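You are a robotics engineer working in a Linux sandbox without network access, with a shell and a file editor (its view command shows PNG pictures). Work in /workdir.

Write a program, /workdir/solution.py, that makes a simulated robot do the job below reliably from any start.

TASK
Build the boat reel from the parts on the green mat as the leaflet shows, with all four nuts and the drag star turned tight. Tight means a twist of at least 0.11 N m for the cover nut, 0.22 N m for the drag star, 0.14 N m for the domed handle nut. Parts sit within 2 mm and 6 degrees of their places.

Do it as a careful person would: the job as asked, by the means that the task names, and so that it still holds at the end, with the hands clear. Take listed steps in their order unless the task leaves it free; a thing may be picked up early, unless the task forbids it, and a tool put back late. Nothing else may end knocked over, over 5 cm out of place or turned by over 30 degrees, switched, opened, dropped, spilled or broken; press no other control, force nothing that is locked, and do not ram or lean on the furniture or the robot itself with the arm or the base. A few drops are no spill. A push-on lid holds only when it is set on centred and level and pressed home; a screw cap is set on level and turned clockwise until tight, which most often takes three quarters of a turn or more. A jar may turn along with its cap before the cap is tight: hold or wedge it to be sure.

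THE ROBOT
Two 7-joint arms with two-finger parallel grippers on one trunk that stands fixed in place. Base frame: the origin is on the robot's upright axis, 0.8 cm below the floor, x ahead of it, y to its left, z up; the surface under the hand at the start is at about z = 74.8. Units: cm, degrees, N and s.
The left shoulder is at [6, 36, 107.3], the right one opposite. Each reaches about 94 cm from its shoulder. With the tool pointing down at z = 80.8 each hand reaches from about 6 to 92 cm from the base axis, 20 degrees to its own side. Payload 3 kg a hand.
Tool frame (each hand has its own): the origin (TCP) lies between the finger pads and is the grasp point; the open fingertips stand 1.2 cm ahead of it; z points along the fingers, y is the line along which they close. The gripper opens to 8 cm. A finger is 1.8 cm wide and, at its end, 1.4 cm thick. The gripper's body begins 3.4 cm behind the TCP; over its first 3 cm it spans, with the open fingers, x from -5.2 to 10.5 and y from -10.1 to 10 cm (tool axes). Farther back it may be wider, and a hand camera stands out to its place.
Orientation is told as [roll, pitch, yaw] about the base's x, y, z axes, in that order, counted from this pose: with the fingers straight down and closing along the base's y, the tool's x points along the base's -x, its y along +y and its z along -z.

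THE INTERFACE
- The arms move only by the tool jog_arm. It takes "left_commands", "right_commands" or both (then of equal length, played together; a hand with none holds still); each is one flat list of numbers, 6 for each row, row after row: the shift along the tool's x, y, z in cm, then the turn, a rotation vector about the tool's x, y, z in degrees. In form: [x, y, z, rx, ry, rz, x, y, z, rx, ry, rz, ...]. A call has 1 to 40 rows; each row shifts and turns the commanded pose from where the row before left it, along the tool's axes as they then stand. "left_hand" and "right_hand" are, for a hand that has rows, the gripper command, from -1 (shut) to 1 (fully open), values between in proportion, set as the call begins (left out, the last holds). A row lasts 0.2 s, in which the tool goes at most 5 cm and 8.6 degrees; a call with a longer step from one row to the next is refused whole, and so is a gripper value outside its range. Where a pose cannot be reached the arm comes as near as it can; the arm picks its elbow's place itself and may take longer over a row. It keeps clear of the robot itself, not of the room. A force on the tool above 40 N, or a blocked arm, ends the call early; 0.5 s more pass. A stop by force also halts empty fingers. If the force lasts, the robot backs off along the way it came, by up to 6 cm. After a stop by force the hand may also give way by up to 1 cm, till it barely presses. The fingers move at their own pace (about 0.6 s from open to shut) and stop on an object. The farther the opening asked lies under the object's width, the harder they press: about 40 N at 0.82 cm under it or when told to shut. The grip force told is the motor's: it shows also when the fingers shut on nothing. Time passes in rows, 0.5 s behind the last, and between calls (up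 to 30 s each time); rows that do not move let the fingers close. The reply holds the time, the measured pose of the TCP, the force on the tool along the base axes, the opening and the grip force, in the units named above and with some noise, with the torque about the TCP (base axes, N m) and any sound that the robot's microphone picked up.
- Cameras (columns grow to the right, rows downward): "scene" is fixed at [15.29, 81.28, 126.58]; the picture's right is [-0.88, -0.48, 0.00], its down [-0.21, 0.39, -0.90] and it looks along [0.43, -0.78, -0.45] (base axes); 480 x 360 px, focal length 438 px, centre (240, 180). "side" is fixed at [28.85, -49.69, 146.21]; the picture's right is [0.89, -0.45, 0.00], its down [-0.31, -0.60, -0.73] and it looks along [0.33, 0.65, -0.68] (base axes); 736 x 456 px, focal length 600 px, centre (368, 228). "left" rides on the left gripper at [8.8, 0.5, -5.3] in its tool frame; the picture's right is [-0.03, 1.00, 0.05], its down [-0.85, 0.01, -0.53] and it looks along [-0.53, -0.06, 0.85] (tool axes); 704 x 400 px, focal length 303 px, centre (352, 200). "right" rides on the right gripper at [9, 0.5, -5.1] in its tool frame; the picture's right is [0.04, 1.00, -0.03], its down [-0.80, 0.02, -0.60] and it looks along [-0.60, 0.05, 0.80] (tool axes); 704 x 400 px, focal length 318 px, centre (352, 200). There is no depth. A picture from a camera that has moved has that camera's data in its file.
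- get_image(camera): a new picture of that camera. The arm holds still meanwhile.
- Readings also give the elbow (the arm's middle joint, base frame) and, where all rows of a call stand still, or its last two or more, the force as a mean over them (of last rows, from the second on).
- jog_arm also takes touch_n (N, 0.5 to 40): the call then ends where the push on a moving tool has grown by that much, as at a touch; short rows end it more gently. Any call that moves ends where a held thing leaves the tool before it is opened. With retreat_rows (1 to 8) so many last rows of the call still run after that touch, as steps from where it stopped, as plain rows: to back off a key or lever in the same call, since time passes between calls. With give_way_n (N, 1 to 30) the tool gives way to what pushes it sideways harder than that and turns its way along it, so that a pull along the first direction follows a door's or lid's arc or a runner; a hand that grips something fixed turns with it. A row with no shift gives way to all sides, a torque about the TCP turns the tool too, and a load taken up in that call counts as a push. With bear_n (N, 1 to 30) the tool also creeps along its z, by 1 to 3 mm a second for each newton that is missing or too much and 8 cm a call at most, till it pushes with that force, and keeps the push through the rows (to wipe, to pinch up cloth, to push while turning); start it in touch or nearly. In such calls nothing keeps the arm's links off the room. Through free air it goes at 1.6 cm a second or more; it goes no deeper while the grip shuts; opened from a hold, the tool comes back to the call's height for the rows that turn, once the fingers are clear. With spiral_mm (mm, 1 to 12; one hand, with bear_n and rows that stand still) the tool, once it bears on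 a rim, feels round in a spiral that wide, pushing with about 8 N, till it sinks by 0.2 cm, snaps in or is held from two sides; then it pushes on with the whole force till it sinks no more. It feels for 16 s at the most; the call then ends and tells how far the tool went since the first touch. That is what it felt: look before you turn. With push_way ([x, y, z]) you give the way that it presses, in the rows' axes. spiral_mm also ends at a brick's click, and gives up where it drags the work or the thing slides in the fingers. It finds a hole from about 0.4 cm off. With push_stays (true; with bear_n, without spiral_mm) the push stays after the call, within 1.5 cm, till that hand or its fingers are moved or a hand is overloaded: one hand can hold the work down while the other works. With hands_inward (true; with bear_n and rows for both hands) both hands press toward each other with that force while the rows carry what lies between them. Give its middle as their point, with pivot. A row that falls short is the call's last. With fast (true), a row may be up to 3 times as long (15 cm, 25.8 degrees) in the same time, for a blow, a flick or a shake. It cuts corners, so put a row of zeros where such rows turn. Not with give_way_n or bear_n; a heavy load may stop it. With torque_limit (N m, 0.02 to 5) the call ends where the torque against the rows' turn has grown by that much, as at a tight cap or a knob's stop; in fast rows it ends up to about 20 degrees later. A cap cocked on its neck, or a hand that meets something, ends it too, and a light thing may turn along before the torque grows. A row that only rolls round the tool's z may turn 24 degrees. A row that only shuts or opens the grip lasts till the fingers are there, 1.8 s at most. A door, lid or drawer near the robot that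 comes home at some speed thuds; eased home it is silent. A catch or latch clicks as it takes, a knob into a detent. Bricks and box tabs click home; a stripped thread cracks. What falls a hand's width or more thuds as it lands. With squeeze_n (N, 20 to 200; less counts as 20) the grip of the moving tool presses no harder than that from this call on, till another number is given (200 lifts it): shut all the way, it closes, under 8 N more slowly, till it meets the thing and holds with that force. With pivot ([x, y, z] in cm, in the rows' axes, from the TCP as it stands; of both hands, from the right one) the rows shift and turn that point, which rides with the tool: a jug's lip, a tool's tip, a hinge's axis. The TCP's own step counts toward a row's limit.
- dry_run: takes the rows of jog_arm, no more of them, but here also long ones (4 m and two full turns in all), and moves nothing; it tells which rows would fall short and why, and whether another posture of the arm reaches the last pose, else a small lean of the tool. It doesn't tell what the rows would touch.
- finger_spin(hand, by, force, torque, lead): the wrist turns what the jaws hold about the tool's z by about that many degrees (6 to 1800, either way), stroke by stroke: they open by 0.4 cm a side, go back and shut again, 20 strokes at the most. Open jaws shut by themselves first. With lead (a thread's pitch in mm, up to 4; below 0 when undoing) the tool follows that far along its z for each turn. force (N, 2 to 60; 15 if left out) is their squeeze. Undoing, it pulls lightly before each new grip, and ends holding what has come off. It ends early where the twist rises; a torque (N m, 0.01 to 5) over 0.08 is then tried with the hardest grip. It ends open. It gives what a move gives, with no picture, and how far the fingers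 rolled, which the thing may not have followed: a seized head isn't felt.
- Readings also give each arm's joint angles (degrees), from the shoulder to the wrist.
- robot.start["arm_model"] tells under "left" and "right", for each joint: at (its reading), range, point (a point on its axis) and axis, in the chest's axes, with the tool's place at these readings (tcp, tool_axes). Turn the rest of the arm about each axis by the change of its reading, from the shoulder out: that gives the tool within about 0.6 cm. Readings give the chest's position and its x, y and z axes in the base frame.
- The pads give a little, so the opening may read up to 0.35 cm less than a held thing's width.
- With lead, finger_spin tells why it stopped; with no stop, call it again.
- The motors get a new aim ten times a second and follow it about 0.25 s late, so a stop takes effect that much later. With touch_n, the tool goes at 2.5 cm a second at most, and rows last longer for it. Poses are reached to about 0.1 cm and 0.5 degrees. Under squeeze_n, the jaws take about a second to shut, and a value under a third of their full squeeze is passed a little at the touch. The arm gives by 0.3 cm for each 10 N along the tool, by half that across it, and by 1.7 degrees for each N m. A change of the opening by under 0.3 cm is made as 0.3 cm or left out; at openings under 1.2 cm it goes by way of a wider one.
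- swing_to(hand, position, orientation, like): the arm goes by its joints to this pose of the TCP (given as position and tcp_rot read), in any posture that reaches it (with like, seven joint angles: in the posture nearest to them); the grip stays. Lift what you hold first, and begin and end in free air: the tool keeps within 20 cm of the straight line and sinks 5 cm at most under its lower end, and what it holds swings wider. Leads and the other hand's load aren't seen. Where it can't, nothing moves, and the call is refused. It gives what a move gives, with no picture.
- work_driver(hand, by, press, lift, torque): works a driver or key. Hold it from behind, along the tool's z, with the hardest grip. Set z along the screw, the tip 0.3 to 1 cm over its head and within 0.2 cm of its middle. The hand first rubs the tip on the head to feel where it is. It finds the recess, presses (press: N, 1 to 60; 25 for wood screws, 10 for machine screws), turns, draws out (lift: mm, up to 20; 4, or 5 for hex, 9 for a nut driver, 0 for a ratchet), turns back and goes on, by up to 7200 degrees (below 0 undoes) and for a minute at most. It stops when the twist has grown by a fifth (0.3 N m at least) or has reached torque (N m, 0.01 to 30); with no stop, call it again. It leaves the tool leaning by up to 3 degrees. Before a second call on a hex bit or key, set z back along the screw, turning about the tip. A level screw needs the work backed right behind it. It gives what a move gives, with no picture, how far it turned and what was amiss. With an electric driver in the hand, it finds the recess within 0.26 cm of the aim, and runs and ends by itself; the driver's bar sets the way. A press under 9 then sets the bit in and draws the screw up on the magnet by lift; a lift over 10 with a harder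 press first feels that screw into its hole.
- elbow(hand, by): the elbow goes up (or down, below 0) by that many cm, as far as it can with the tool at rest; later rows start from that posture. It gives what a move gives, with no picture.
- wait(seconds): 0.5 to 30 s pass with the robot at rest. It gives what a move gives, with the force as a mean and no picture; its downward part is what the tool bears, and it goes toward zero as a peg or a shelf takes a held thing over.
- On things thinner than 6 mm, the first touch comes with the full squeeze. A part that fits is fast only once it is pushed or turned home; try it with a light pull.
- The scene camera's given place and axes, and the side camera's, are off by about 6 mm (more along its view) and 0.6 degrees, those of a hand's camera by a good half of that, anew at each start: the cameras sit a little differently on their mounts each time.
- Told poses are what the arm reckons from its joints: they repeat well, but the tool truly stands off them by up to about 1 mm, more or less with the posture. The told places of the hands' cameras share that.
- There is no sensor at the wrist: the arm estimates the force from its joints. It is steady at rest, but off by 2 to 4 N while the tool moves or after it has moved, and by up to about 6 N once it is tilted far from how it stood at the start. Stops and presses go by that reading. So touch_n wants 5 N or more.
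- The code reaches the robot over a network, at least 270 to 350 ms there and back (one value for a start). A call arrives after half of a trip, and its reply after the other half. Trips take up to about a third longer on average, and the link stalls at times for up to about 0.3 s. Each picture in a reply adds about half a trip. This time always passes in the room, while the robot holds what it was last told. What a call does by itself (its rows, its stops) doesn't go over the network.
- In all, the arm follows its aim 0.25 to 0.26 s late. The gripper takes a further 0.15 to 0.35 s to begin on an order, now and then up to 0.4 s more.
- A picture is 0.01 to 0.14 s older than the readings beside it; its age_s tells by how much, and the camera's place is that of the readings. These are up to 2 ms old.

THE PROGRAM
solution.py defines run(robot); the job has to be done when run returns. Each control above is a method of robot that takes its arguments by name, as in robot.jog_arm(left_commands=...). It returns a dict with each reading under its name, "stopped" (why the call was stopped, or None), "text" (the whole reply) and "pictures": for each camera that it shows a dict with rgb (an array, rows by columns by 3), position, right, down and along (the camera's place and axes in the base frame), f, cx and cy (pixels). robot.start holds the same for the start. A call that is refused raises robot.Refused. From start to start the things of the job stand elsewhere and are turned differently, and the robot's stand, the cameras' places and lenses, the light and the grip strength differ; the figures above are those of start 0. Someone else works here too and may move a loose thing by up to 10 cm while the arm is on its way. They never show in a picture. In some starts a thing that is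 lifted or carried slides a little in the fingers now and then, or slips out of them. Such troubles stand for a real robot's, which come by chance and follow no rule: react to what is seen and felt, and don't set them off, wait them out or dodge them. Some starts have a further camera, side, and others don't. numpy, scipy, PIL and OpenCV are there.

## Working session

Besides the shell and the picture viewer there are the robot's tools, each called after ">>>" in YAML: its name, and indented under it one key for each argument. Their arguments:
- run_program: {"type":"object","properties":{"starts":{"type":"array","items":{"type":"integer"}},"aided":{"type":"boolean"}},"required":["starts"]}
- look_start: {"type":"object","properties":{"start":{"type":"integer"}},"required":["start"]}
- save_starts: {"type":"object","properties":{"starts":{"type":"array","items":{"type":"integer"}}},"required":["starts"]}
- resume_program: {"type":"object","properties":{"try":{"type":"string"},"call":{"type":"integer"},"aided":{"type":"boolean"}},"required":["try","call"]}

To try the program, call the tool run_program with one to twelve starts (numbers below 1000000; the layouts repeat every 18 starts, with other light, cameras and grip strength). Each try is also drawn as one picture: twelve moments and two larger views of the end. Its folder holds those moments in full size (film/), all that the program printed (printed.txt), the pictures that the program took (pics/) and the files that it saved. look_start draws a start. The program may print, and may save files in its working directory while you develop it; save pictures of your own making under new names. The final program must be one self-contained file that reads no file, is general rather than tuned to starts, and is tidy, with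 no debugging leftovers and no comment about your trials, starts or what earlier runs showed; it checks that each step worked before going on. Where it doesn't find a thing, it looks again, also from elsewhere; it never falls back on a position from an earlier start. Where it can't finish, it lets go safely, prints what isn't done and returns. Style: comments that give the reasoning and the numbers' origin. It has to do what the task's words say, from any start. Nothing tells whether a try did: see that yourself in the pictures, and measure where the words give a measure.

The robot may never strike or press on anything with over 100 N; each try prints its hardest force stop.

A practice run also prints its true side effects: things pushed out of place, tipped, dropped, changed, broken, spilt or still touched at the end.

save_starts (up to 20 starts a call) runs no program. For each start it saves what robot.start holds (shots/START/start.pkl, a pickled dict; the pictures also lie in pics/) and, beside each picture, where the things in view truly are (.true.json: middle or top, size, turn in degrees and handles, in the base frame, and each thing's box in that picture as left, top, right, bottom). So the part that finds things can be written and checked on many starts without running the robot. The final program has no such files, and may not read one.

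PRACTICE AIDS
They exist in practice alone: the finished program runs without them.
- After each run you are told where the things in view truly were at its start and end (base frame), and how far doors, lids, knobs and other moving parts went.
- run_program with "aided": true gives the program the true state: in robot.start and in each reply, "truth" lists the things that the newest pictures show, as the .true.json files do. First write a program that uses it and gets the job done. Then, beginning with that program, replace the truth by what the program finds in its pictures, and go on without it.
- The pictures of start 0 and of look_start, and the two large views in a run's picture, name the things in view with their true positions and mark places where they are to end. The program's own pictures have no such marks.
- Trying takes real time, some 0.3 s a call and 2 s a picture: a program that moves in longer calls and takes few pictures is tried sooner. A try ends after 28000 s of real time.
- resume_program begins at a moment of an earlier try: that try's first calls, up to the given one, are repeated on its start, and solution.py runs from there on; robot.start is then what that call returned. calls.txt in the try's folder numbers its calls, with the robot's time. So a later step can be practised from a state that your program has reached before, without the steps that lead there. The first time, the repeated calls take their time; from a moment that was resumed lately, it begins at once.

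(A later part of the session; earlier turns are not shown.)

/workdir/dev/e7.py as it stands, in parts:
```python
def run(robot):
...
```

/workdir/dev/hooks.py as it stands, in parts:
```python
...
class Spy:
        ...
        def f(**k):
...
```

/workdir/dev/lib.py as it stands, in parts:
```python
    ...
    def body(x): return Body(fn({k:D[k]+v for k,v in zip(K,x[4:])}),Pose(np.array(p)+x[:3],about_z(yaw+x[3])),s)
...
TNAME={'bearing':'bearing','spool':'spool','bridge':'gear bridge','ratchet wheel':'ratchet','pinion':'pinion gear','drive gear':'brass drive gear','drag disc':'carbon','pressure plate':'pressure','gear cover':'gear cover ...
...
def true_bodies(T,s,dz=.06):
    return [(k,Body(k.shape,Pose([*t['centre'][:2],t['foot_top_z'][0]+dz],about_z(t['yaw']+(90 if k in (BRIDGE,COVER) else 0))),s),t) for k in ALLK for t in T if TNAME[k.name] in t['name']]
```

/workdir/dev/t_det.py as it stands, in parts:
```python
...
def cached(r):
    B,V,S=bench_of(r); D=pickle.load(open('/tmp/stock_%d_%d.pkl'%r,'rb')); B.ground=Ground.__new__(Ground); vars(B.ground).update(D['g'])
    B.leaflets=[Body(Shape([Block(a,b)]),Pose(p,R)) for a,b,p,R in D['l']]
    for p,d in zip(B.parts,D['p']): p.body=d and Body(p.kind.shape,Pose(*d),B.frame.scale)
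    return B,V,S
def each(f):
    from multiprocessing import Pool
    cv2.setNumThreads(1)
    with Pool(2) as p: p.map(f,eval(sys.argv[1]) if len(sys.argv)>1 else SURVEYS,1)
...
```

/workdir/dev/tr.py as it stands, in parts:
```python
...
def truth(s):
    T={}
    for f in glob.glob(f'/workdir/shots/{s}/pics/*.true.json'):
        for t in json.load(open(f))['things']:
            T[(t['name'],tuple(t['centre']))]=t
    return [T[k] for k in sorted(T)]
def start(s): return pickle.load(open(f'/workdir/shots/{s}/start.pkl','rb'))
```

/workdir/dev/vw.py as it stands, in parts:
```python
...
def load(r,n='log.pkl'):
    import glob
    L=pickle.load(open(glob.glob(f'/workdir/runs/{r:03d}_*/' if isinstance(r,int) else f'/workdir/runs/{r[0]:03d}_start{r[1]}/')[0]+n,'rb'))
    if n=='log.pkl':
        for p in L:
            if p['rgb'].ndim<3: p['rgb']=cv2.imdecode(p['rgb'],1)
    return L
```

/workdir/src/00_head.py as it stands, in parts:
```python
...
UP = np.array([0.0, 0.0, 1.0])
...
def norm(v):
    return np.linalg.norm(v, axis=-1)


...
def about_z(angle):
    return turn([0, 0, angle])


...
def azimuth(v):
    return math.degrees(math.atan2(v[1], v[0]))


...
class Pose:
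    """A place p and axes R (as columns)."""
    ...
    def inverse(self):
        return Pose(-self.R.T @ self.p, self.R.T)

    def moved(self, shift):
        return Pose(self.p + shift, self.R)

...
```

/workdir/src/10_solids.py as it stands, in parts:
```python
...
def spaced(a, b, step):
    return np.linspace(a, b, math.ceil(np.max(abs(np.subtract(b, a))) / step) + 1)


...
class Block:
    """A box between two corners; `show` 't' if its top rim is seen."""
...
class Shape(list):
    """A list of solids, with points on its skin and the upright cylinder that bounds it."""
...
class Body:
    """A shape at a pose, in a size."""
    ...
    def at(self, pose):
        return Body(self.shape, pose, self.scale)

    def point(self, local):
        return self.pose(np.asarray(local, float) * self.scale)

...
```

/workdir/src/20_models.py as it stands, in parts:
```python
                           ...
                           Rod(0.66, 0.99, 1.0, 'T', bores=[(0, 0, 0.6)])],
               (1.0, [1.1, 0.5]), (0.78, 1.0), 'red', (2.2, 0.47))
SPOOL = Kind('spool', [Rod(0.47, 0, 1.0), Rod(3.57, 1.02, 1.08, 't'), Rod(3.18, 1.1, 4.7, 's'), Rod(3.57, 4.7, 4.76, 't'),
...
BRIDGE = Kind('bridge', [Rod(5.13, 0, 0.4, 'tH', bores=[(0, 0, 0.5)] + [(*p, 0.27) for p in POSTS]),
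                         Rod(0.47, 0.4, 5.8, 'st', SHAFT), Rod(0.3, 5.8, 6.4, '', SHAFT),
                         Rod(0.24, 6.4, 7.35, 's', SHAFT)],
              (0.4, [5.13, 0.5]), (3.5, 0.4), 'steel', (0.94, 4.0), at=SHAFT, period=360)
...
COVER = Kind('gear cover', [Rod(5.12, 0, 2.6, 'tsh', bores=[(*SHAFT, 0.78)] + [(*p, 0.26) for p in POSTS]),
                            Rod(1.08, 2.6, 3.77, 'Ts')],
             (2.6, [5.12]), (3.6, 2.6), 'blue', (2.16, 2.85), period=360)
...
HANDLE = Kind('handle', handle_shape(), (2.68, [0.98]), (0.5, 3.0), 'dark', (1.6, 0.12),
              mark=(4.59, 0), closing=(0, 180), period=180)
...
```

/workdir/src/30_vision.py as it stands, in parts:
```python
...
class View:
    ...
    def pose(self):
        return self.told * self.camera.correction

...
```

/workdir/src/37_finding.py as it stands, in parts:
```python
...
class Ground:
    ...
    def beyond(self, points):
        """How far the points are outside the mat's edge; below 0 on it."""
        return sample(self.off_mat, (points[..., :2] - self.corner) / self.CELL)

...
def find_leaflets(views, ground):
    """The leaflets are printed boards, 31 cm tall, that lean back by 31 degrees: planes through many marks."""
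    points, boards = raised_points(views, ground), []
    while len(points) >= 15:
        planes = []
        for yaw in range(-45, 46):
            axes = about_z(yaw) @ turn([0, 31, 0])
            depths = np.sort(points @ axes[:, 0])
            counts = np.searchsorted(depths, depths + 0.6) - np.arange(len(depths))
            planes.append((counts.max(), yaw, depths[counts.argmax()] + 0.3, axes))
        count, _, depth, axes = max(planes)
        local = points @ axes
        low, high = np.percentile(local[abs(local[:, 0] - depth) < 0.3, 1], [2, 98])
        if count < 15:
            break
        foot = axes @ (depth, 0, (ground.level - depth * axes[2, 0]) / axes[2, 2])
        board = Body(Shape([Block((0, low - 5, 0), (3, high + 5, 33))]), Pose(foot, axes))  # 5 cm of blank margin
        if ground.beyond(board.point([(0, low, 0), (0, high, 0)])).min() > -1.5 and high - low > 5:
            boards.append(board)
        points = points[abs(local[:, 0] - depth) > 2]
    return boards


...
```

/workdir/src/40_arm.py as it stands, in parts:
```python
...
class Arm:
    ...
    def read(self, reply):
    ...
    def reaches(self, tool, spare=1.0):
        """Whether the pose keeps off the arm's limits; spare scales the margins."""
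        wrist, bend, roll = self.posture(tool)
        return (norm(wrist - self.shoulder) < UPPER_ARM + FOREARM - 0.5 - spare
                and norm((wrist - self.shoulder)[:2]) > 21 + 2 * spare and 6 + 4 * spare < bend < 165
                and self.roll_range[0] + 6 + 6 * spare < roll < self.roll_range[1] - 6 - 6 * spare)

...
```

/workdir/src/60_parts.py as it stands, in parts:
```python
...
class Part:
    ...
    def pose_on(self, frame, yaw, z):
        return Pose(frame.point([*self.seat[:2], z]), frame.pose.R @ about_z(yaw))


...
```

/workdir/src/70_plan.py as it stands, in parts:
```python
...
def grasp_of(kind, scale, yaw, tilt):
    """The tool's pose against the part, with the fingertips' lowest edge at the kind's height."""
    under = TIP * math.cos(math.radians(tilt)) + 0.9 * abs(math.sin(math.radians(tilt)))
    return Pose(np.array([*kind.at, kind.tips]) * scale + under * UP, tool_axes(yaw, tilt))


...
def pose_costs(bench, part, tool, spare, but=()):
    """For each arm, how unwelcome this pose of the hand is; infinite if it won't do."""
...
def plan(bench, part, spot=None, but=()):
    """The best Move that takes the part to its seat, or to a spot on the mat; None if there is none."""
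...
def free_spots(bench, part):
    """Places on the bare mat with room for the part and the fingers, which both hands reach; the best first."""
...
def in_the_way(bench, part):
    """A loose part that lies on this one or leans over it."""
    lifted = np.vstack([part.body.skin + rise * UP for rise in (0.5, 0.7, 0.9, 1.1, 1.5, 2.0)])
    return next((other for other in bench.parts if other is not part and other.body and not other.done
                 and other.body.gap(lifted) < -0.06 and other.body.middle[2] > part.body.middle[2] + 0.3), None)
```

```bash
cd /workdir; python3 - <<'EOF'
s=open('src/37_finding.py').read()
a=s.index("        count, _, depth, axes = max(planes)"); b=s.index("    return boards")
s=s[:a]+'''        count, _, depth, axes = max(planes)
        if count < 15:
            break
        local = points @ axes
        low, high = np.percentile(local[abs(local[:, 0] - depth) < 0.3], [2, 98], axis=0)
        foot = axes @ (depth, 0, (ground.level - depth * axes[2, 0]) / axes[2, 2])
        board = Body(Shape([Block((0, low[1] - 5, 0), (3, high[1] + 5, 33))]), Pose(foot, axes))  # 5 cm of blank margin
        edge = board.point(spaced((0, low[1], 0), (0, high[1], 0), 1))
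        if ground.beyond(edge).min() > -1.5 and min((high - low)[1:]) > 5:
            boards.append(board)
        points = points[abs(local[:, 0] - depth) > 2]
'''+s[b:]
open('src/37_finding.py','w').write(s)
EOF
cd dev; cat > t_plan.py <<'EOF'
from t_det import *
def why(B,p):
    k=p.kind; o=[]
    F=B.frame; print('   ',k.name,'at',F.local(p.body.pose.p)*F.scale,'tilt %.0f'%p.body.pose.tilt,'beyond %.1f'%B.ground.beyond(p.body.pose.p),'dist',[round(norm((p.body.pose.p-a.shoulder)[:2])) for a in B.arms])
    for tilt in (0,12,24):
        n=np.zeros(6,int)
        for yaw in (k.closing or [0]):
            g=grasp_of(k,F.scale,yaw,tilt)
            for like in range(0,360,k.period if k.closing else 10):
                tool=p.body.pose*Pose(R=about_z(like))*g
                n[:2]+=[a.reaches(tool) and a.reaches(tool.moved(8*UP)) for a in B.arms]; n[2:4]+=pose_costs(B,p,tool,ENTER)<np.inf
            for y in {BRIDGE:[0],COVER:[0],HANDLE:[-90,90]}.get(k,range(0,360,10)): n[4:]+=pose_costs(B,p,p.pose_on(F,y,p.release)*g,LEAVE)<np.inf
        print('      tilt',tilt,'reach',n[:2],'pick',n[2:4],'place',n[4:])
def go(r):
    B,V,S=cached(r); t=time.time(); o=[]; F=B.frame
    def aside(p):
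        for sp in free_spots(B,p):
            m=plan(B,p,sp)
            if m: o.append('ASIDE %s %s'%(p.kind.name,m.info[2])); p.body=p.body.at(Pose(sp,F.pose.R@about_z(m.yaw))); B.active=m.arm; return
        o.append('NO ASIDE '+p.kind.name)
    for p in B.parts:
        if p.body:
            q=in_the_way(B,p)
            if q: aside(q)
            m=plan(B,p)
            if not m:
                if len(sys.argv)>2: why(B,p)
                aside(p); m=plan(B,p)
            if m:
                B.active=m.arm
                if m.info[0]>9 or abs(m.info[2])>6 or 0<m.stroke<120: o.append('%s %s %.0f'%(p.kind.name[-6:],m.arm.name[0],m.info[0])+(' t%d'%m.info[2] if m.info[2] else '')+(' s%d'%m.stroke if m.stroke else ''))
            else: o.append('NOPLAN '+p.kind.name)
        p.body=Body(p.kind.shape,p.pose_on(F,90*(p.kind is HANDLE),p.seat[2]),F.scale); p.done=True
    print(r,'; '.join(o),round(time.time()-t),flush=True)
if __name__=='__main__': each(go)
EOF
sed -i "s/'red', (2.2, 0.47))/'red', (2.2, 0.52))/" ../src/20_models.py
export OMP_NUM_THREADS=1; python3 t_det.py "[(16,22),(16,24),(9,9)]"; time python3 t_plan.py "[(16,19),(16,23),(16,22),(16,26)]" w
```

```text
(16, 22) bridge 0.84 e0.1 z0.4 t0/0; ratchet wheel 0.76 e0.1 z0.4 t0/0; handle nut 0.60 e0.1 z0.7 t2/0; MISSING []; leaf [] 28s
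(16, 24) pressure plate 0.63 e0.1 z0.4 t38/39; MISSING []; leaf [(17.2, -7, 42)] 31s
(9, 9) ratchet wheel 0.77 e0.1 z-0.3 t7/0; pressure plate 0.71 e0.0 z0.3 t19/22; MISSING []; leaf [(19.1, 0, 44)] 25s
    handle at [-7.112 -8.951 -0.017] tilt 0 beyond -15.0 dist [57, 58]
      tilt 0 reach [4 4] pick [0 0] place [2 2]
      tilt 12 reach [2 4] pick [0 0] place [2 2]
      tilt 24 reach [2 4] pick [0 0] place [4 4]
(16, 23) pinion r 10; er nut l 14 t-12 s260; er nut l 9 s130; er nut r 13 s130; NO ASIDE handle; NOPLAN handle 59
    spacer sleeve at [10.363  0.459 -0.013] tilt 0 beyond -3.6 dist [79, 88]
      tilt 0 reach [30  0] pick [0 0] place [14 14]
      tilt 12 reach [13  0] pick [0 0] place [14  7]
      tilt 24 reach [13  0] pick [0 0] place [12  3]
    handle nut at [ 1.257 -7.423  0.53 ] tilt 3 beyond -12.7 dist [75, 76]
      tilt 0 reach [31 30] pick [0 0] place [31 31]
      tilt 12 reach [19 16] pick [0 0] place [31 18]
      tilt 24 reach [16 15] pick [0 0] place [32 16]
(16, 19)  wheel r 9 t18;  plate r 9; NO ASIDE spacer sleeve; NOPLAN spacer sleeve; NO ASIDE handle nut; NOPLAN handle nut 70
    cover nut at [14.454 -3.634  0.137] tilt 1 beyond 0.5 dist [86, 88]
      tilt 0 reach [0 0] pick [0 0] place [21 21]
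      tilt 12 reach [0 0] pick [0 0] place [22 22]
      tilt 24 reach [0 0] pick [0 0] place [11 16]
    drag star at [13.95   3.954  0.054] tilt 0 beyond -0.2 dist [82, 91]
      tilt 0 reach [0 0] pick [0 0] place [60 60]
      tilt 12 reach [0 0] pick [0 0] place [62 62]
      tilt 24 reach [2 0] pick [0 0] place [55 39]
(16, 26) earing r 10;  wheel r 9 t12; NO ASIDE cover nut; NOPLAN cover nut; NO ASIDE drag star; NOPLAN drag star 48
    cover nut at [-0.438  8.442  0.027] tilt 0 beyond -14.3 dist [54, 84]
      tilt 0 reach [30  0] pick [0 0] place [31  0]
      tilt 12 reach [28  0] pick [0 0] place [31  4]
      tilt 24 reach [29  4] pick [0 0] place [28  4]
(16, 22) earing l 10; NO ASIDE cover nut; NOPLAN cover nut; er nut l 10 t6 s135 62
real	2m2.155s
user	3m59.027s
sys	0m0.146s
```

```bash
cd /workdir/dev; cat tr.py; python3 - <<'EOF'
from lib import *
import pickle,tr
F=pickle.load(open('frames.pkl','rb')); print(type(F),len(F)); print(list(F.items())[:1] if isinstance(F,dict) else F[:1])
s=tr.start(0); print(s['arm_model']['left']['range'],s['arm_model']['right']['range'])
for r in [(16,19),(16,26),(16,22)]:
    S=load(r,'state.pkl'); f=S['arms']['left']['frame']; print(r,f[0],Pose(*f[:2]).yaw,f[2],F[r[1]],F[r[1]-18])
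EOF
```

```text
import json,glob,sys,pickle,numpy as np
def truth(s):
    T={}
    for f in glob.glob(f'/workdir/shots/{s}/pics/*.true.json'):
        for t in json.load(open(f))['things']:
            T[(t['name'],tuple(t['centre']))]=t
    return [T[k] for k in sorted(T)]
def start(s): return pickle.load(open(f'/workdir/shots/{s}/start.pkl','rb'))
<class 'dict'> 18
[(0, (array([63.01 , 14.733, 74.896]), 10.924565093957721))]
[[-164.0, 164.0], [-99.0, 99.0], [-164.0, 164.0], [6.0, 174.0], [-164.0, 164.0], [-33.0, 179.0], [-209.0, 119.0]] [[-164.0, 164.0], [-99.0, 99.0], [-164.0, 164.0], [6.0, 174.0], [-164.0, 164.0], [-33.0, 179.0], [-209.0, 119.0]]Traceback (most recent call last):
  File "<stdin>", line 6, in <module>
KeyError: 19
```

```bash
cd /workdir/dev; python3 - <<'EOF'
from lib import *
import pickle,tr
F=pickle.load(open('frames.pkl','rb'))
for L in range(18):
    o=[]
    A,Bb=[{t['name']:np.array(t['centre']) for t in tr.truth(s)} for s in (L,L+18)]
    K=[k for k in A if k in Bb and any(n in k for n in TNAME.values()) and 'cover nut' not in k]
    a=np.array([A[k][:2] for k in K]); b=np.array([Bb[k][:2] for k in K])
    M,_=cv2.estimateAffinePartial2D(a,b); res=norm(a@M[:,:2].T+M[:,2]-b)
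    fp=Pose(F[L][0],about_z(F[L][1]))
    for s in (L,L+18):
        for k,bd,t in true_bodies(tr.truth(s),1):
            d=min(norm(bd.pose.p[:2]-(6,y)) for y in (36,-36))
            if d>79: o.append('%s%d'%(k.name[-5:],d)+("'" if s>17 else ''))
    for k,bd,t in true_bodies(tr.truth(L),1):
        q=fp.inverse()(bd.pose.p)
        if norm(q[:2])<11.5 or (0<q[0]<15 and abs(q[1])<7): o.append('%s(%.0f,%.0f)'%(k.name[-5:],q[0],q[1]))
    print(L,F[L][0].round(0),round(F[L][1]),'n',len(true_bodies(tr.truth(L),1)),'shift',(b-a).mean(0).round(1),'rot %.1f res %.1f'%(azimuth(M[:,0]),res.max()),' '.join(o))
EOF
```

```text
0 [63. 15. 75.] 11 n 16 shift [0. 0.] rot -0.0 res 0.1 r nut(-8,7) leeve(14,2)
1 [70.  9. 75.] 11 n 16 shift [0. 0.] rot 0.0 res 0.0 spool80 wheel83 spool80' wheel83' leeve(10,-0) e nut(1,-8)
2 [63.  6. 74.] 6 n 16 shift [0. 0.] rot 0.0 res 0.0 r nut(14,-0)
3 [62. -1. 73.] -5 n 16 shift [0. 0.] rot 0.0 res 0.0 spool(-8,6) plate(5,9) r nut(-10,-3)
4 [61. 21. 73.] 11 n 16 shift [0. 0.] rot 0.0 res 0.0 wheel79 wheel79' aring(13,-5) r nut(-0,9) r nut(13,2) leeve(-8,6)  star(-10,-4)
5 [58. 10. 75.] 3 n 16 shift [0. 0.] rot 0.0 res 0.0 r nut(8,5) andle(-7,-9)
6 [ 72. -10.  75.] -11 n 16 shift [0. 0.] rot 0.0 res 0.0 cover85 r nut82 cover85' r nut82' r nut(-10,-1) r nut(-2,-8)
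7 [65.  1. 73.] -7 n 16 shift [ 0. -0.] rot 0.0 res 0.1 e nut81 e nut81' aring(-10,-1) e nut(14,0)
8 [71.  4. 73.] 5 n 16 shift [0. 0.] rot -0.0 res 0.0 spool79 wheel80 r nut86  star82 spool79' wheel80' r nut86'  star82' r nut(15,-3)  star(14,4)
9 [ 62. -12.  73.] -8 n 16 shift [0. 0.] rot -0.0 res 0.1 aring(-7,-8) inion(-11,2) plate(-5,5) leeve(10,2)
10 [60.  8. 73.] -3 n 16 shift [0. 0.] rot 0.0 res 0.0  gear(2,-8) r nut(-8,-2) leeve(12,4)
11 [65. 24. 75.] 14 n 16 shift [0. 0.] rot 0.0 res 0.0 wheel79 wheel79' aring(12,4)
12 [65. 15. 74.] 12 n 16 shift [0. 0.] rot 0.0 res 0.0 r nut79 leeve84 r nut79' leeve84' spool(13,-3)  star(-9,-4)
13 [74. 12. 75.] 14 n 16 shift [0. 0.] rot 0.0 res 0.0 spool86 wheel86  disc79 plate87 spool86' wheel86'  disc79' plate87' leeve(-8,-8)
14 [59.  6. 75.] 8 n 16 shift [ 0.  -0.1] rot -0.0 res 0.1 aring(9,5) inion(14,5) r nut(-9,-5) leeve(4,9)
15 [78. -2. 75.] 15 n 16 shift [0. 0.] rot 0.0 res 0.0 spool81 wheel82 spool81' wheel82'  gear(-8,4) e nut(-8,-3)
16 [65.  3. 75.] -10 n 16 shift [0. 0.] rot 0.0 res 0.0 plate79 plate79' plate(13,-1) r nut(-5,-10)
17 [67. -2. 74.] 0 n 16 shift [0. 0.] rot 0.0 res 0.0 inion(1,-11)
```

```bash
cd /workdir/dev; cat sk.py; cat e8.py | head -60; ls /workdir/runs
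```

```text
def assign(B,T):
    B.parts=kit(); used=[]
    for p in B.parts:
        k=p.kind
        for t in T:
            if TNAME[k.name] in t['name'] and t not in used:
                used.append(t); p.body=Body(k.shape,Pose([*t['centre'][:2],t['foot_top_z'][0]],about_z(t['yaw']+(90 if k in (BRIDGE,COVER) else 0))),B.frame.scale); break
def clearance(B,tool,opening,part):
    return min(B.gap(tool(np.vstack([HOUSING,finger_points(opening),finger_points(part.kind.width*B.frame.scale)])),[part]),1.5)
def plan(B,part,lift=0,arms=None,yaws=None,tilts=(0,-6,6,-12,12,-18,-24,-30)):
    k=part.kind; s=B.frame.scale; best=(1e9,)
    for tilt in tilts:
        if abs(tilt)/10>best[0]: break
        for arm in arms or B.arms:
            def cost(tool,op):
                if not (arm.reaches(tool) and arm.reaches(tool.moved(8*UP))): return 1e9
                c=clearance(B,tool,op,part)
                return (1.5-c)**3*2+abs(arm.posture(tool)[2]+20)/300+(20 if c<.1 else 0)
            free=len(part.places(B.frame))>2
            def place(g): return min([(cost((p*g).moved(lift*UP),k.width*s+.8),i,p) for i,p in enumerate(part.places(B.frame))])
            if free: pl=place(grasp_of(k,s,0,tilt))
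            for yaw in yaws or k.closing or range(0,360,10):
                g=grasp_of(k,s,yaw,tilt); c=cost(part.body.pose*g,k.width*s+1.6)
                if c>best[0]: continue
                q=(pl[0],0,pl[2]*Pose(R=about_z(-yaw))) if free else place(g)
                c+=q[0]+abs(tilt)/10+(0 if arm is B.active else .5)
                if c<best[0]: best=(c,arm,g,q[2],yaw,tilt)
    c,arm,g,q,yaw,tilt=best
    print('plan',k.name,arm.name,'cost %.2f'%c,'yaw',yaw,'tilt',tilt,'place yaw %.0f'%wrap((q*g).yaw+180-B.frame.pose.yaw),'clear %.2f %.2f'%(clearance(B,part.body.pose*g,k.width*s+1.6,part),clearance(B,(q*g).moved(lift*UP),k.width*s+.8,part)))
    return arm,g,q
def tr(part): return [(t['centre'],t.get('yaw'),t.get('tilt'),t['foot_top_z'][0]) for t in true(TNAME[part.kind.name])]
def pick(B,part,arm,g,**gr):
    k=part.kind; s=B.frame.scale; B.use(arm); TAG[0]='pick '+k.name; spin=5 if k.period else 0
    B.travel(arm,(part.body.pose*g).moved(10*UP)); arm.grip(k.width*s+1.6)
    others=B.bodies([part]); views=[arm.look()]; b=part.body; print('  truth',tr(part))
    b=scan([b.at(b.pose*Pose(R=about_z(a))) for a in (np.arange(-15,15,3) if k is RATCHET else np.arange(-36,36,3) if k is STAR else [0])],views,grid(1,.07),others)[1]; b=refine(b,views,others,spin=spin)
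    print('  A',b.pose.p,'%.2f'%match(b,views,others))
    arm.go((b.pose*g).moved(2.5*UP),rest=2); views.append(arm.look()); b=refine(b,views,others,rise=.1,spin=spin)
    print('  B',b.pose.p,'%.2f'%match(b,views,others))
    arm.steer(b.pose*g,.4,touch_n=6,rest=2); views.append(arm.look()); b=refine(b,views,others,rise=.1,spin=spin)
    print('  C',b.pose.p,'%.2f'%match(b,views,others),'tool err',arm.pose.p-(b.pose*g).p)
    arm.grip(0,**gr); v=arm.look(); b=b.at(b.pose.moved(-v.tool.R[:,1]*v.tool.inverse()(b.point([*k.at,k.tips]))[1])); d=refine(b,[v],others,spin=spin)
    print('  D',d.pose.p,'%.2f'%match(d,[v],others),'w %.2f'%(arm.opening/s),arm.grip_force,arm.force)
    arm.load=d.at(v.tool.inverse()*d.pose); part.body=None; print('  load',arm.load.pose.p,'want',g.inverse().p)
    arm.shift(2*UP,.7); arm.shift(8*UP)
def hover(B,part,arm,q,up=1.5):
    k=part.kind; s=B.frame.scale; TAG[0]='place '+k.name; spin=5 if k.period else 0
    h=(part.entry-part.seat[2])*s; rel=B.frame.pose.inverse()*q
    B.travel(arm,(q*arm.load.pose.inverse()).moved(max(h+4,13-part.seat[2])*UP))
    views=[arm.look()]
    arm.go((q*arm.load.pose.inverse()).moved((h+up)*UP),1.0,rest=2,touch_n=8); views.append(arm.look())
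    held=arm.load.at(views[-1].tool*arm.load.pose)
    d=refine(held,views[-1:],spin=spin); print('  held',(views[-1].tool.inverse()*d.pose).p,'%.2f'%match(d,views[-1:]))
    e=refine(held,views[-1:],spin=spin,rise=.3,lean=5); print('  held6',(views[-1].tool.inverse()*e.pose).p,rotvec_of(views[-1].tool.R.T@e.pose.R@held.pose.R.T@views[-1].tool.R),'%.2f'%match(e,views[-1:]),tr(part),d.pose.p)
    arm.load=d.at(views[-1].tool.inverse()*d.pose)
    for v in views:
        f=refine(B.frame,[v],[p.body for p in B.parts if p.done]+[arm.load.at(v.tool*arm.load.pose)],rise=.1,spin=1); print('  frame',f.pose.p-B.frame.pose.p,'%.2f'%(f.pose.yaw-B.frame.pose.yaw))
    return f.pose*rel
def foot(B,arm): return B.frame.local((arm.pose*arm.load.pose).p)
def lower(B,part,arm,q,to=-.3,**o):
    s=B.frame.scale; h=(part.entry-part.seat[2])*s; T=q*arm.load.pose.inverse()
    arm.steer(T.moved((h+.4)*UP),.4,rest=2,touch_n=6); print('  err',arm.pose.p-T.p)
    ok=arm.steer(T.moved(to*UP),.15,touch_n=6,rest=1,**o); print('  lowered',ok,'foot',foot(B,arm),'seat',part.seat,arm.force)
def release(B,part,arm,q):
    k=part.kind; s=B.frame.scale
    arm.grip(k.width*s+.8); arm.load=None; part.body=Body(k.shape,q,s); part.done=True; TAG[0]='check '+k.name
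    views=[]
    arm.shift(2*UP,.7,rest=1); views.append(arm.look()); arm.shift(8*UP,rest=2); views.append(arm.look()); others=B.bodies([part])
    b=refine(part.body,views,others,rise=.3,spin=5 if k.period else 0); print('  placed',B.frame.local(b.pose.p),'%.2f'%match(b,views,others),tr(part),'want',q.p)
def save(B):
    dump(B,parts=[(p.body and (p.body.pose.p,p.body.pose.R),p.done) for p in B.parts],ck=CK)
CK={}
def checkpoint(B,name):
    CK[name]=dict(state(B),call=NCALL[0],parts=[(p.body and (p.body.pose.p,p.body.pose.R),p.done) for p in B.parts],aims=[(a.aim.p,a.aim.R) for a in B.arms]); print('CHECKPOINT',name,NCALL[0])
def resume(B,n,name):
    S=loadstate(n)['ck'][name]; restore(B,S); B.parts=kit(); NCALL[0]=S['call']
    for p,(b,d) in zip(B.parts,S['parts']): p.body=b and Body(p.kind.shape,Pose(*b),B.frame.scale); p.done=d
    for a,x in zip(B.arms,S['aims']): a.aim=Pose(*x)
def run(robot):
    robot=Spy(robot); B=Bench(robot); L,R=B.arms; t=time.time()
    try:
        resume(B,(10,16),9); wall(B); part=B.parts[9]; s=B.frame.scale
        arm,g,q=plan(B,part,arms=[L],tilts=[0]); rel=B.frame.pose.inverse()*q*Pose(R=about_z(100)); pick(B,part,arm,g); q=hover(B,part,arm,B.frame.pose*rel); VERBOSE[0]=True; lower(B,part,arm,q)
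        c=(q*arm.load.pose.inverse()).p; c[2]=arm.aim.p[2]-.1; y0=wrap(arm.aim.yaw+180); H=arm.name+'_hand'; A=216
        def yaw(): arm.look(); print('    nut',tr(part)[0],round(time.time()-t)); return tr(part)[0][1]
        def stroke(A,n,lim,follow=True):
            nonlocal c
            VERBOSE[0]=False; arm.grip(0); VERBOSE[0]=True
            P=[Pose(c-UP*.08*a/360*follow,tool_axes(y0-a)) for a in np.linspace(0,A,n+1)]
            ok=arm.follow(P,torque_limit=lim); a=(y0-arm.pose.yaw-180+20)%360-20; c=c-UP*.08*a/360*follow
            VERBOSE[0]=False
            arm.follow([arm.aim]+[Pose(c,tool_axes(y0-b)) for b in np.linspace(a,0,int(a/22)+2)],**{H:(1.66*s+.7)/4-1}); VERBOSE[0]=True
            return a
        tot=0
        for i in range(30):
            tot+=stroke(216,10,(.3,.2,.15,.12)[i%4])
            if tot>2200: break
        yaw(); print(tot)
        for lim in (.3,.3,.25,.2,.15,.25,.3,.4,.5):
            stroke(160,8,lim,False); yaw()
        for lim in (.15,.2,.3):
            stroke(40,10,lim,False); yaw()
        for n in (12,18,24,30):
            arm.grip(0); arm.shift(1.2*UP,.2,touch_n=n); arm.grip(2.4); arm.go(Pose(c,arm.aim.R))
        print(time.time()-t,NCALL)
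    finally: save(B)
002_start4
004_start4
005_start4
006_start4
007_start3
008_start14
009_start13
009_start2
009_start6
009_start9
010_start10
010_start14
010_start16
011_start16
012_start16
013_start16
014_start16
015_start16
016_start18
016_start19
016_start20
016_start21
016_start22
016_start23
016_start24
016_start25
016_start26
```

```bash
cd /workdir; ls src; ps aux | grep -c t_det; grep -v "^  \[" runs/010_start16/printed.txt | cut -c1-200 | sed -n 1,75p
```

```text
00_head.py
10_solids.py
20_models.py
30_vision.py
35_search.py
37_finding.py
40_arm.py
50_bench.py
60_parts.py
70_plan.py
1
right [-0.25  0.14  0.66  0.37  0.16 -0.43] [65.33  2.88 74.81] -9.284965360303863 0.9474339077909523 20.26192617416382 [18]
left [-0.28  0.13 -0.38 -0.24  0.12 -0.19] [65.38  2.81 75.01] -9.447242087121023 0.9447314811022256 39.15947127342224 [34]
CHECKPOINT 0 34
plan bearing left cost 26.32 yaw 190 tilt 0 place yaw -58 clear 1.33 0.05
  truth [([52.3, -5.1, 75.3], 72.0, 0, 74.8)]
  A [52.34 -5.11 74.8 ] 0.91
  B [52.36 -5.01 75.  ] 0.94
  C [52.36 -4.98 75.04] 0.94 tool err [-0.08 -0.02 -0.05]
  D [52.36 -4.95 75.04] 0.89 w 2.03 36.0 [-0.7 -1.   1.7]
  load [0.04 0.   1.62] want [0.   0.   1.64]
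  held [0.04 0.01 1.62] 0.62
  held6 [-0.21 -0.    1.78] [ 0.47 -1.04 -0.01] 0.61 [([65.4, 2.7, 79.4], 103.0, 0, 78.9)] [65.37  2.87 79.14]
  frame [0.01 0.06 0.03] 0.07
  frame [0.03 0.07 0.04] 0.08
  err [-0.04  0.04  0.77]
  lowered False foot [0.   0.13 2.65] seat [0.  0.  2.3] [-0.1 -0.4  0.8]
  placed [ 0.18 -0.27  2.  ] 0.65 [([65.4, 2.8, 77.8], 103.0, 0, 77.3)] want [65.4   2.88 77.22]
CHECKPOINT 1 58
plan spool left cost 0.49 yaw 30 tilt 0 place yaw -58 clear 1.50 0.91
  truth [([61.1, -15.6, 78.5], -98.0, 0, 75.0)]
  A [ 61.08 -15.65  75.  ] 0.79
  B [ 61.06 -15.59  75.14] 0.75
  C [ 61.06 -15.59  75.15] 0.76 tool err [-0.03  0.02 -0.02]
  D [ 61.08 -15.59  75.15] 0.78 w 0.90 36.3 [-0.2  0.5  1.2]
  load [-0.06  0.    6.24] want [0.   0.   6.21]
  held [-0.07 -0.    6.24] 0.74
  held6 [-0.07 -0.01  6.24] [ 0.04 -0.07 -0.  ] 0.74 [([65.4, 2.8, 83.0], -97.0, 0, 79.5)] [65.32  2.78 79.66]
  frame [0.01 0.04 0.02] 0.11
  frame [-0.    0.06  0.04] 0.11
  err [0.   0.05 1.14]
  lowered False foot [-0.02  0.08  2.71] seat [0.  0.  2.5] [ 0.1 -1.   0.9]
  placed [0.01 0.1  2.84] 0.77 [([65.4, 2.8, 80.9], -97.0, 0, 77.5)] want [65.37  2.87 77.41]
CHECKPOINT 2 82
plan bridge left cost 0.57 yaw 240 tilt 0 place yaw -120 clear 1.50 1.50
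  truth [([52.5, 25.8, 78.3], 89.0, 0, 74.8)]
  A [52.44 25.85 74.8 ] 0.86
  B [52.43 25.82 74.95] 0.88
  C [52.42 25.82 74.97] 0.88 tool err [ 0.02 -0.04 -0.04]
  D [52.41 25.83 74.97] 0.92 w 0.94 36.6 [1.6 0.6 1.5]
  load [1.2  2.17 4.97] want [1.24 2.14 4.98]
  held [1.2  2.16 4.97] 0.88
  held6 [1.2  2.16 4.97] [0.05 0.01 0.17] 0.88 [([65.5, 2.8, 90.7], -100.0, 0, 87.2)] [65.45  2.76 87.37]
  frame [0.05 0.04 0.02] 0.17
  frame [0.03 0.05 0.01] 0.07
  err [0.   0.   4.12]
  lowered False foot [0.01 0.01 7.77] seat [0.  0.  7.6] [-0.4  0.6  0.8]
  placed [0.05 0.07 7.87] 0.84 [([65.4, 2.9, 85.7], -99.0, 0, 82.2)] want [65.41  2.86 82.2 ]
CHECKPOINT 3 106
plan ratchet wheel right cost 31.03 yaw 110 tilt 0 place yaw 152 clear 1.50 -0.22
  truth [([61.1, -24.4, 76.9], -77.0, 0, 76.7)]
  A [ 61.06 -24.4   76.7 ] 0.54
  B [ 61.05 -24.4   76.71] 0.62
  C [ 61.05 -24.4   76.71] 0.64 tool err [-0.02  0.01 -0.  ]
  D [ 61.08 -24.41  76.71] 0.70 w 2.63 36.3 [-0.2  0.3  1.4]
  load [-0.04  0.    0.81] want [0.   0.   0.82]
  held [-0.04 -0.    0.81] 0.72
  held6 [-0.05 -0.    0.82] [-0.06 -0.13  0.05] 0.72 [([62.7, 3.3, 90.6], 34.0, 0, 90.4)] [62.63  3.39 90.35]
  frame [0.05 0.07 0.11] -0.35
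  frame [0.04 0.06 0.14] -0.36
  err [0.03 0.   7.13]
  lowered False foot [-2.55  0.11 13.68] seat [-2.62  0.    8.  ] [ 1.6 -1.   0.3]
  placed [-2.47  0.1   8.29] 0.31 [([63.0, 3.3, 82.8], 32.0, 4, 82.5)] want [62.93  3.36 82.5 ]
CHECKPOINT 4 131
plan pinion right cost 4.44 yaw 50 tilt 6 place yaw -8 clear 1.50 0.29
  truth [([45.8, 6.3, 75.6], -21.0, 0, 74.9)]
  A [45.68  6.34 74.9 ] 0.65
  B [45.7   6.35 74.88] 0.58
  C [45.76  6.38 74.8 ] 0.53 tool err [-0.02 -0.01  0.07]
  D [45.78  6.35 74.8 ] 0.52 w 1.37 35.1 [0.1 0.4 1.3]
  load [-0.27  0.    2.03] want [-0.2   0.    1.94]
  held [-0.27  0.    2.03] 0.20
  held6 [-0.01 -0.01  1.9 ] [-0.19  1.86 -0.02] 0.20 [([65.3, 2.7, 86.2], -67.0, 0, 85.5)] [65.28  2.77 85.45]
  frame [-0.01 -0.02  0.  ] 0.00
  frame [ 0.01 -0.03 -0.  ] -0.03
  err [-0.01 -0.04  1.91]
```

```bash
cd /workdir/dev; export OMP_NUM_THREADS=1; cat > /tmp/prof.py <<'EOF'
import sys; sys.path.insert(0,'/workdir/dev')
from t_plan import *
import cProfile,pstats
cProfile.run('go((16,21))','/tmp/p.out'); pstats.Stats('/tmp/p.out').sort_stats('cumtime').print_stats(16)
EOF
python3 /tmp/prof.py | cut -c1-150 | tail -22
```

```text
   Ordered by: cumulative time
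   List reduced from 371 to 16 due to restriction <16>

   ncalls  tottime  percall  cumtime  percall filename:lineno(function)
      2/1    0.000    0.000   52.182   52.182 {built-in method builtins.exec}
        1    0.002    0.002   52.182   52.182 <string>:1(<module>)
        1    0.000    0.000   52.180   52.180 /workdir/dev/t_plan.py:14(go)
       16    0.026    0.002   52.013    3.251 /workdir/src/70_plan.py:54(plan)
     9631    0.238    0.000   50.610    0.005 /workdir/src/70_plan.py:21(pose_costs)
      117    0.007    0.000   38.055    0.325 /workdir/src/70_plan.py:59(endings)
   162371    1.147    0.000   35.334    0.000 /workdir/src/10_solids.py:173(gap)
     9477    0.009    0.000   35.331    0.004 /workdir/src/50_bench.py:22(gap)
75733/18994    0.043    0.000   35.282    0.002 {built-in method builtins.min}
   170586    0.063    0.000   35.252    0.000 /workdir/src/50_bench.py:24(<genexpr>)
   365651   14.084    0.000   26.044    0.000 /workdir/src/10_solids.py:79(distance)
       26    0.009    0.000   21.243    0.817 /workdir/src/70_plan.py:39(stroke_options)
  1834289    0.882    0.000   17.984    0.000 /workdir/src/00_head.py:29(norm)
    52198    3.070    0.000   14.712    0.000 /workdir/src/40_arm.py:46(posture)
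  2217430   13.728    0.000   13.728    0.000 {method 'reduce' of 'numpy.ufunc' objects}
```

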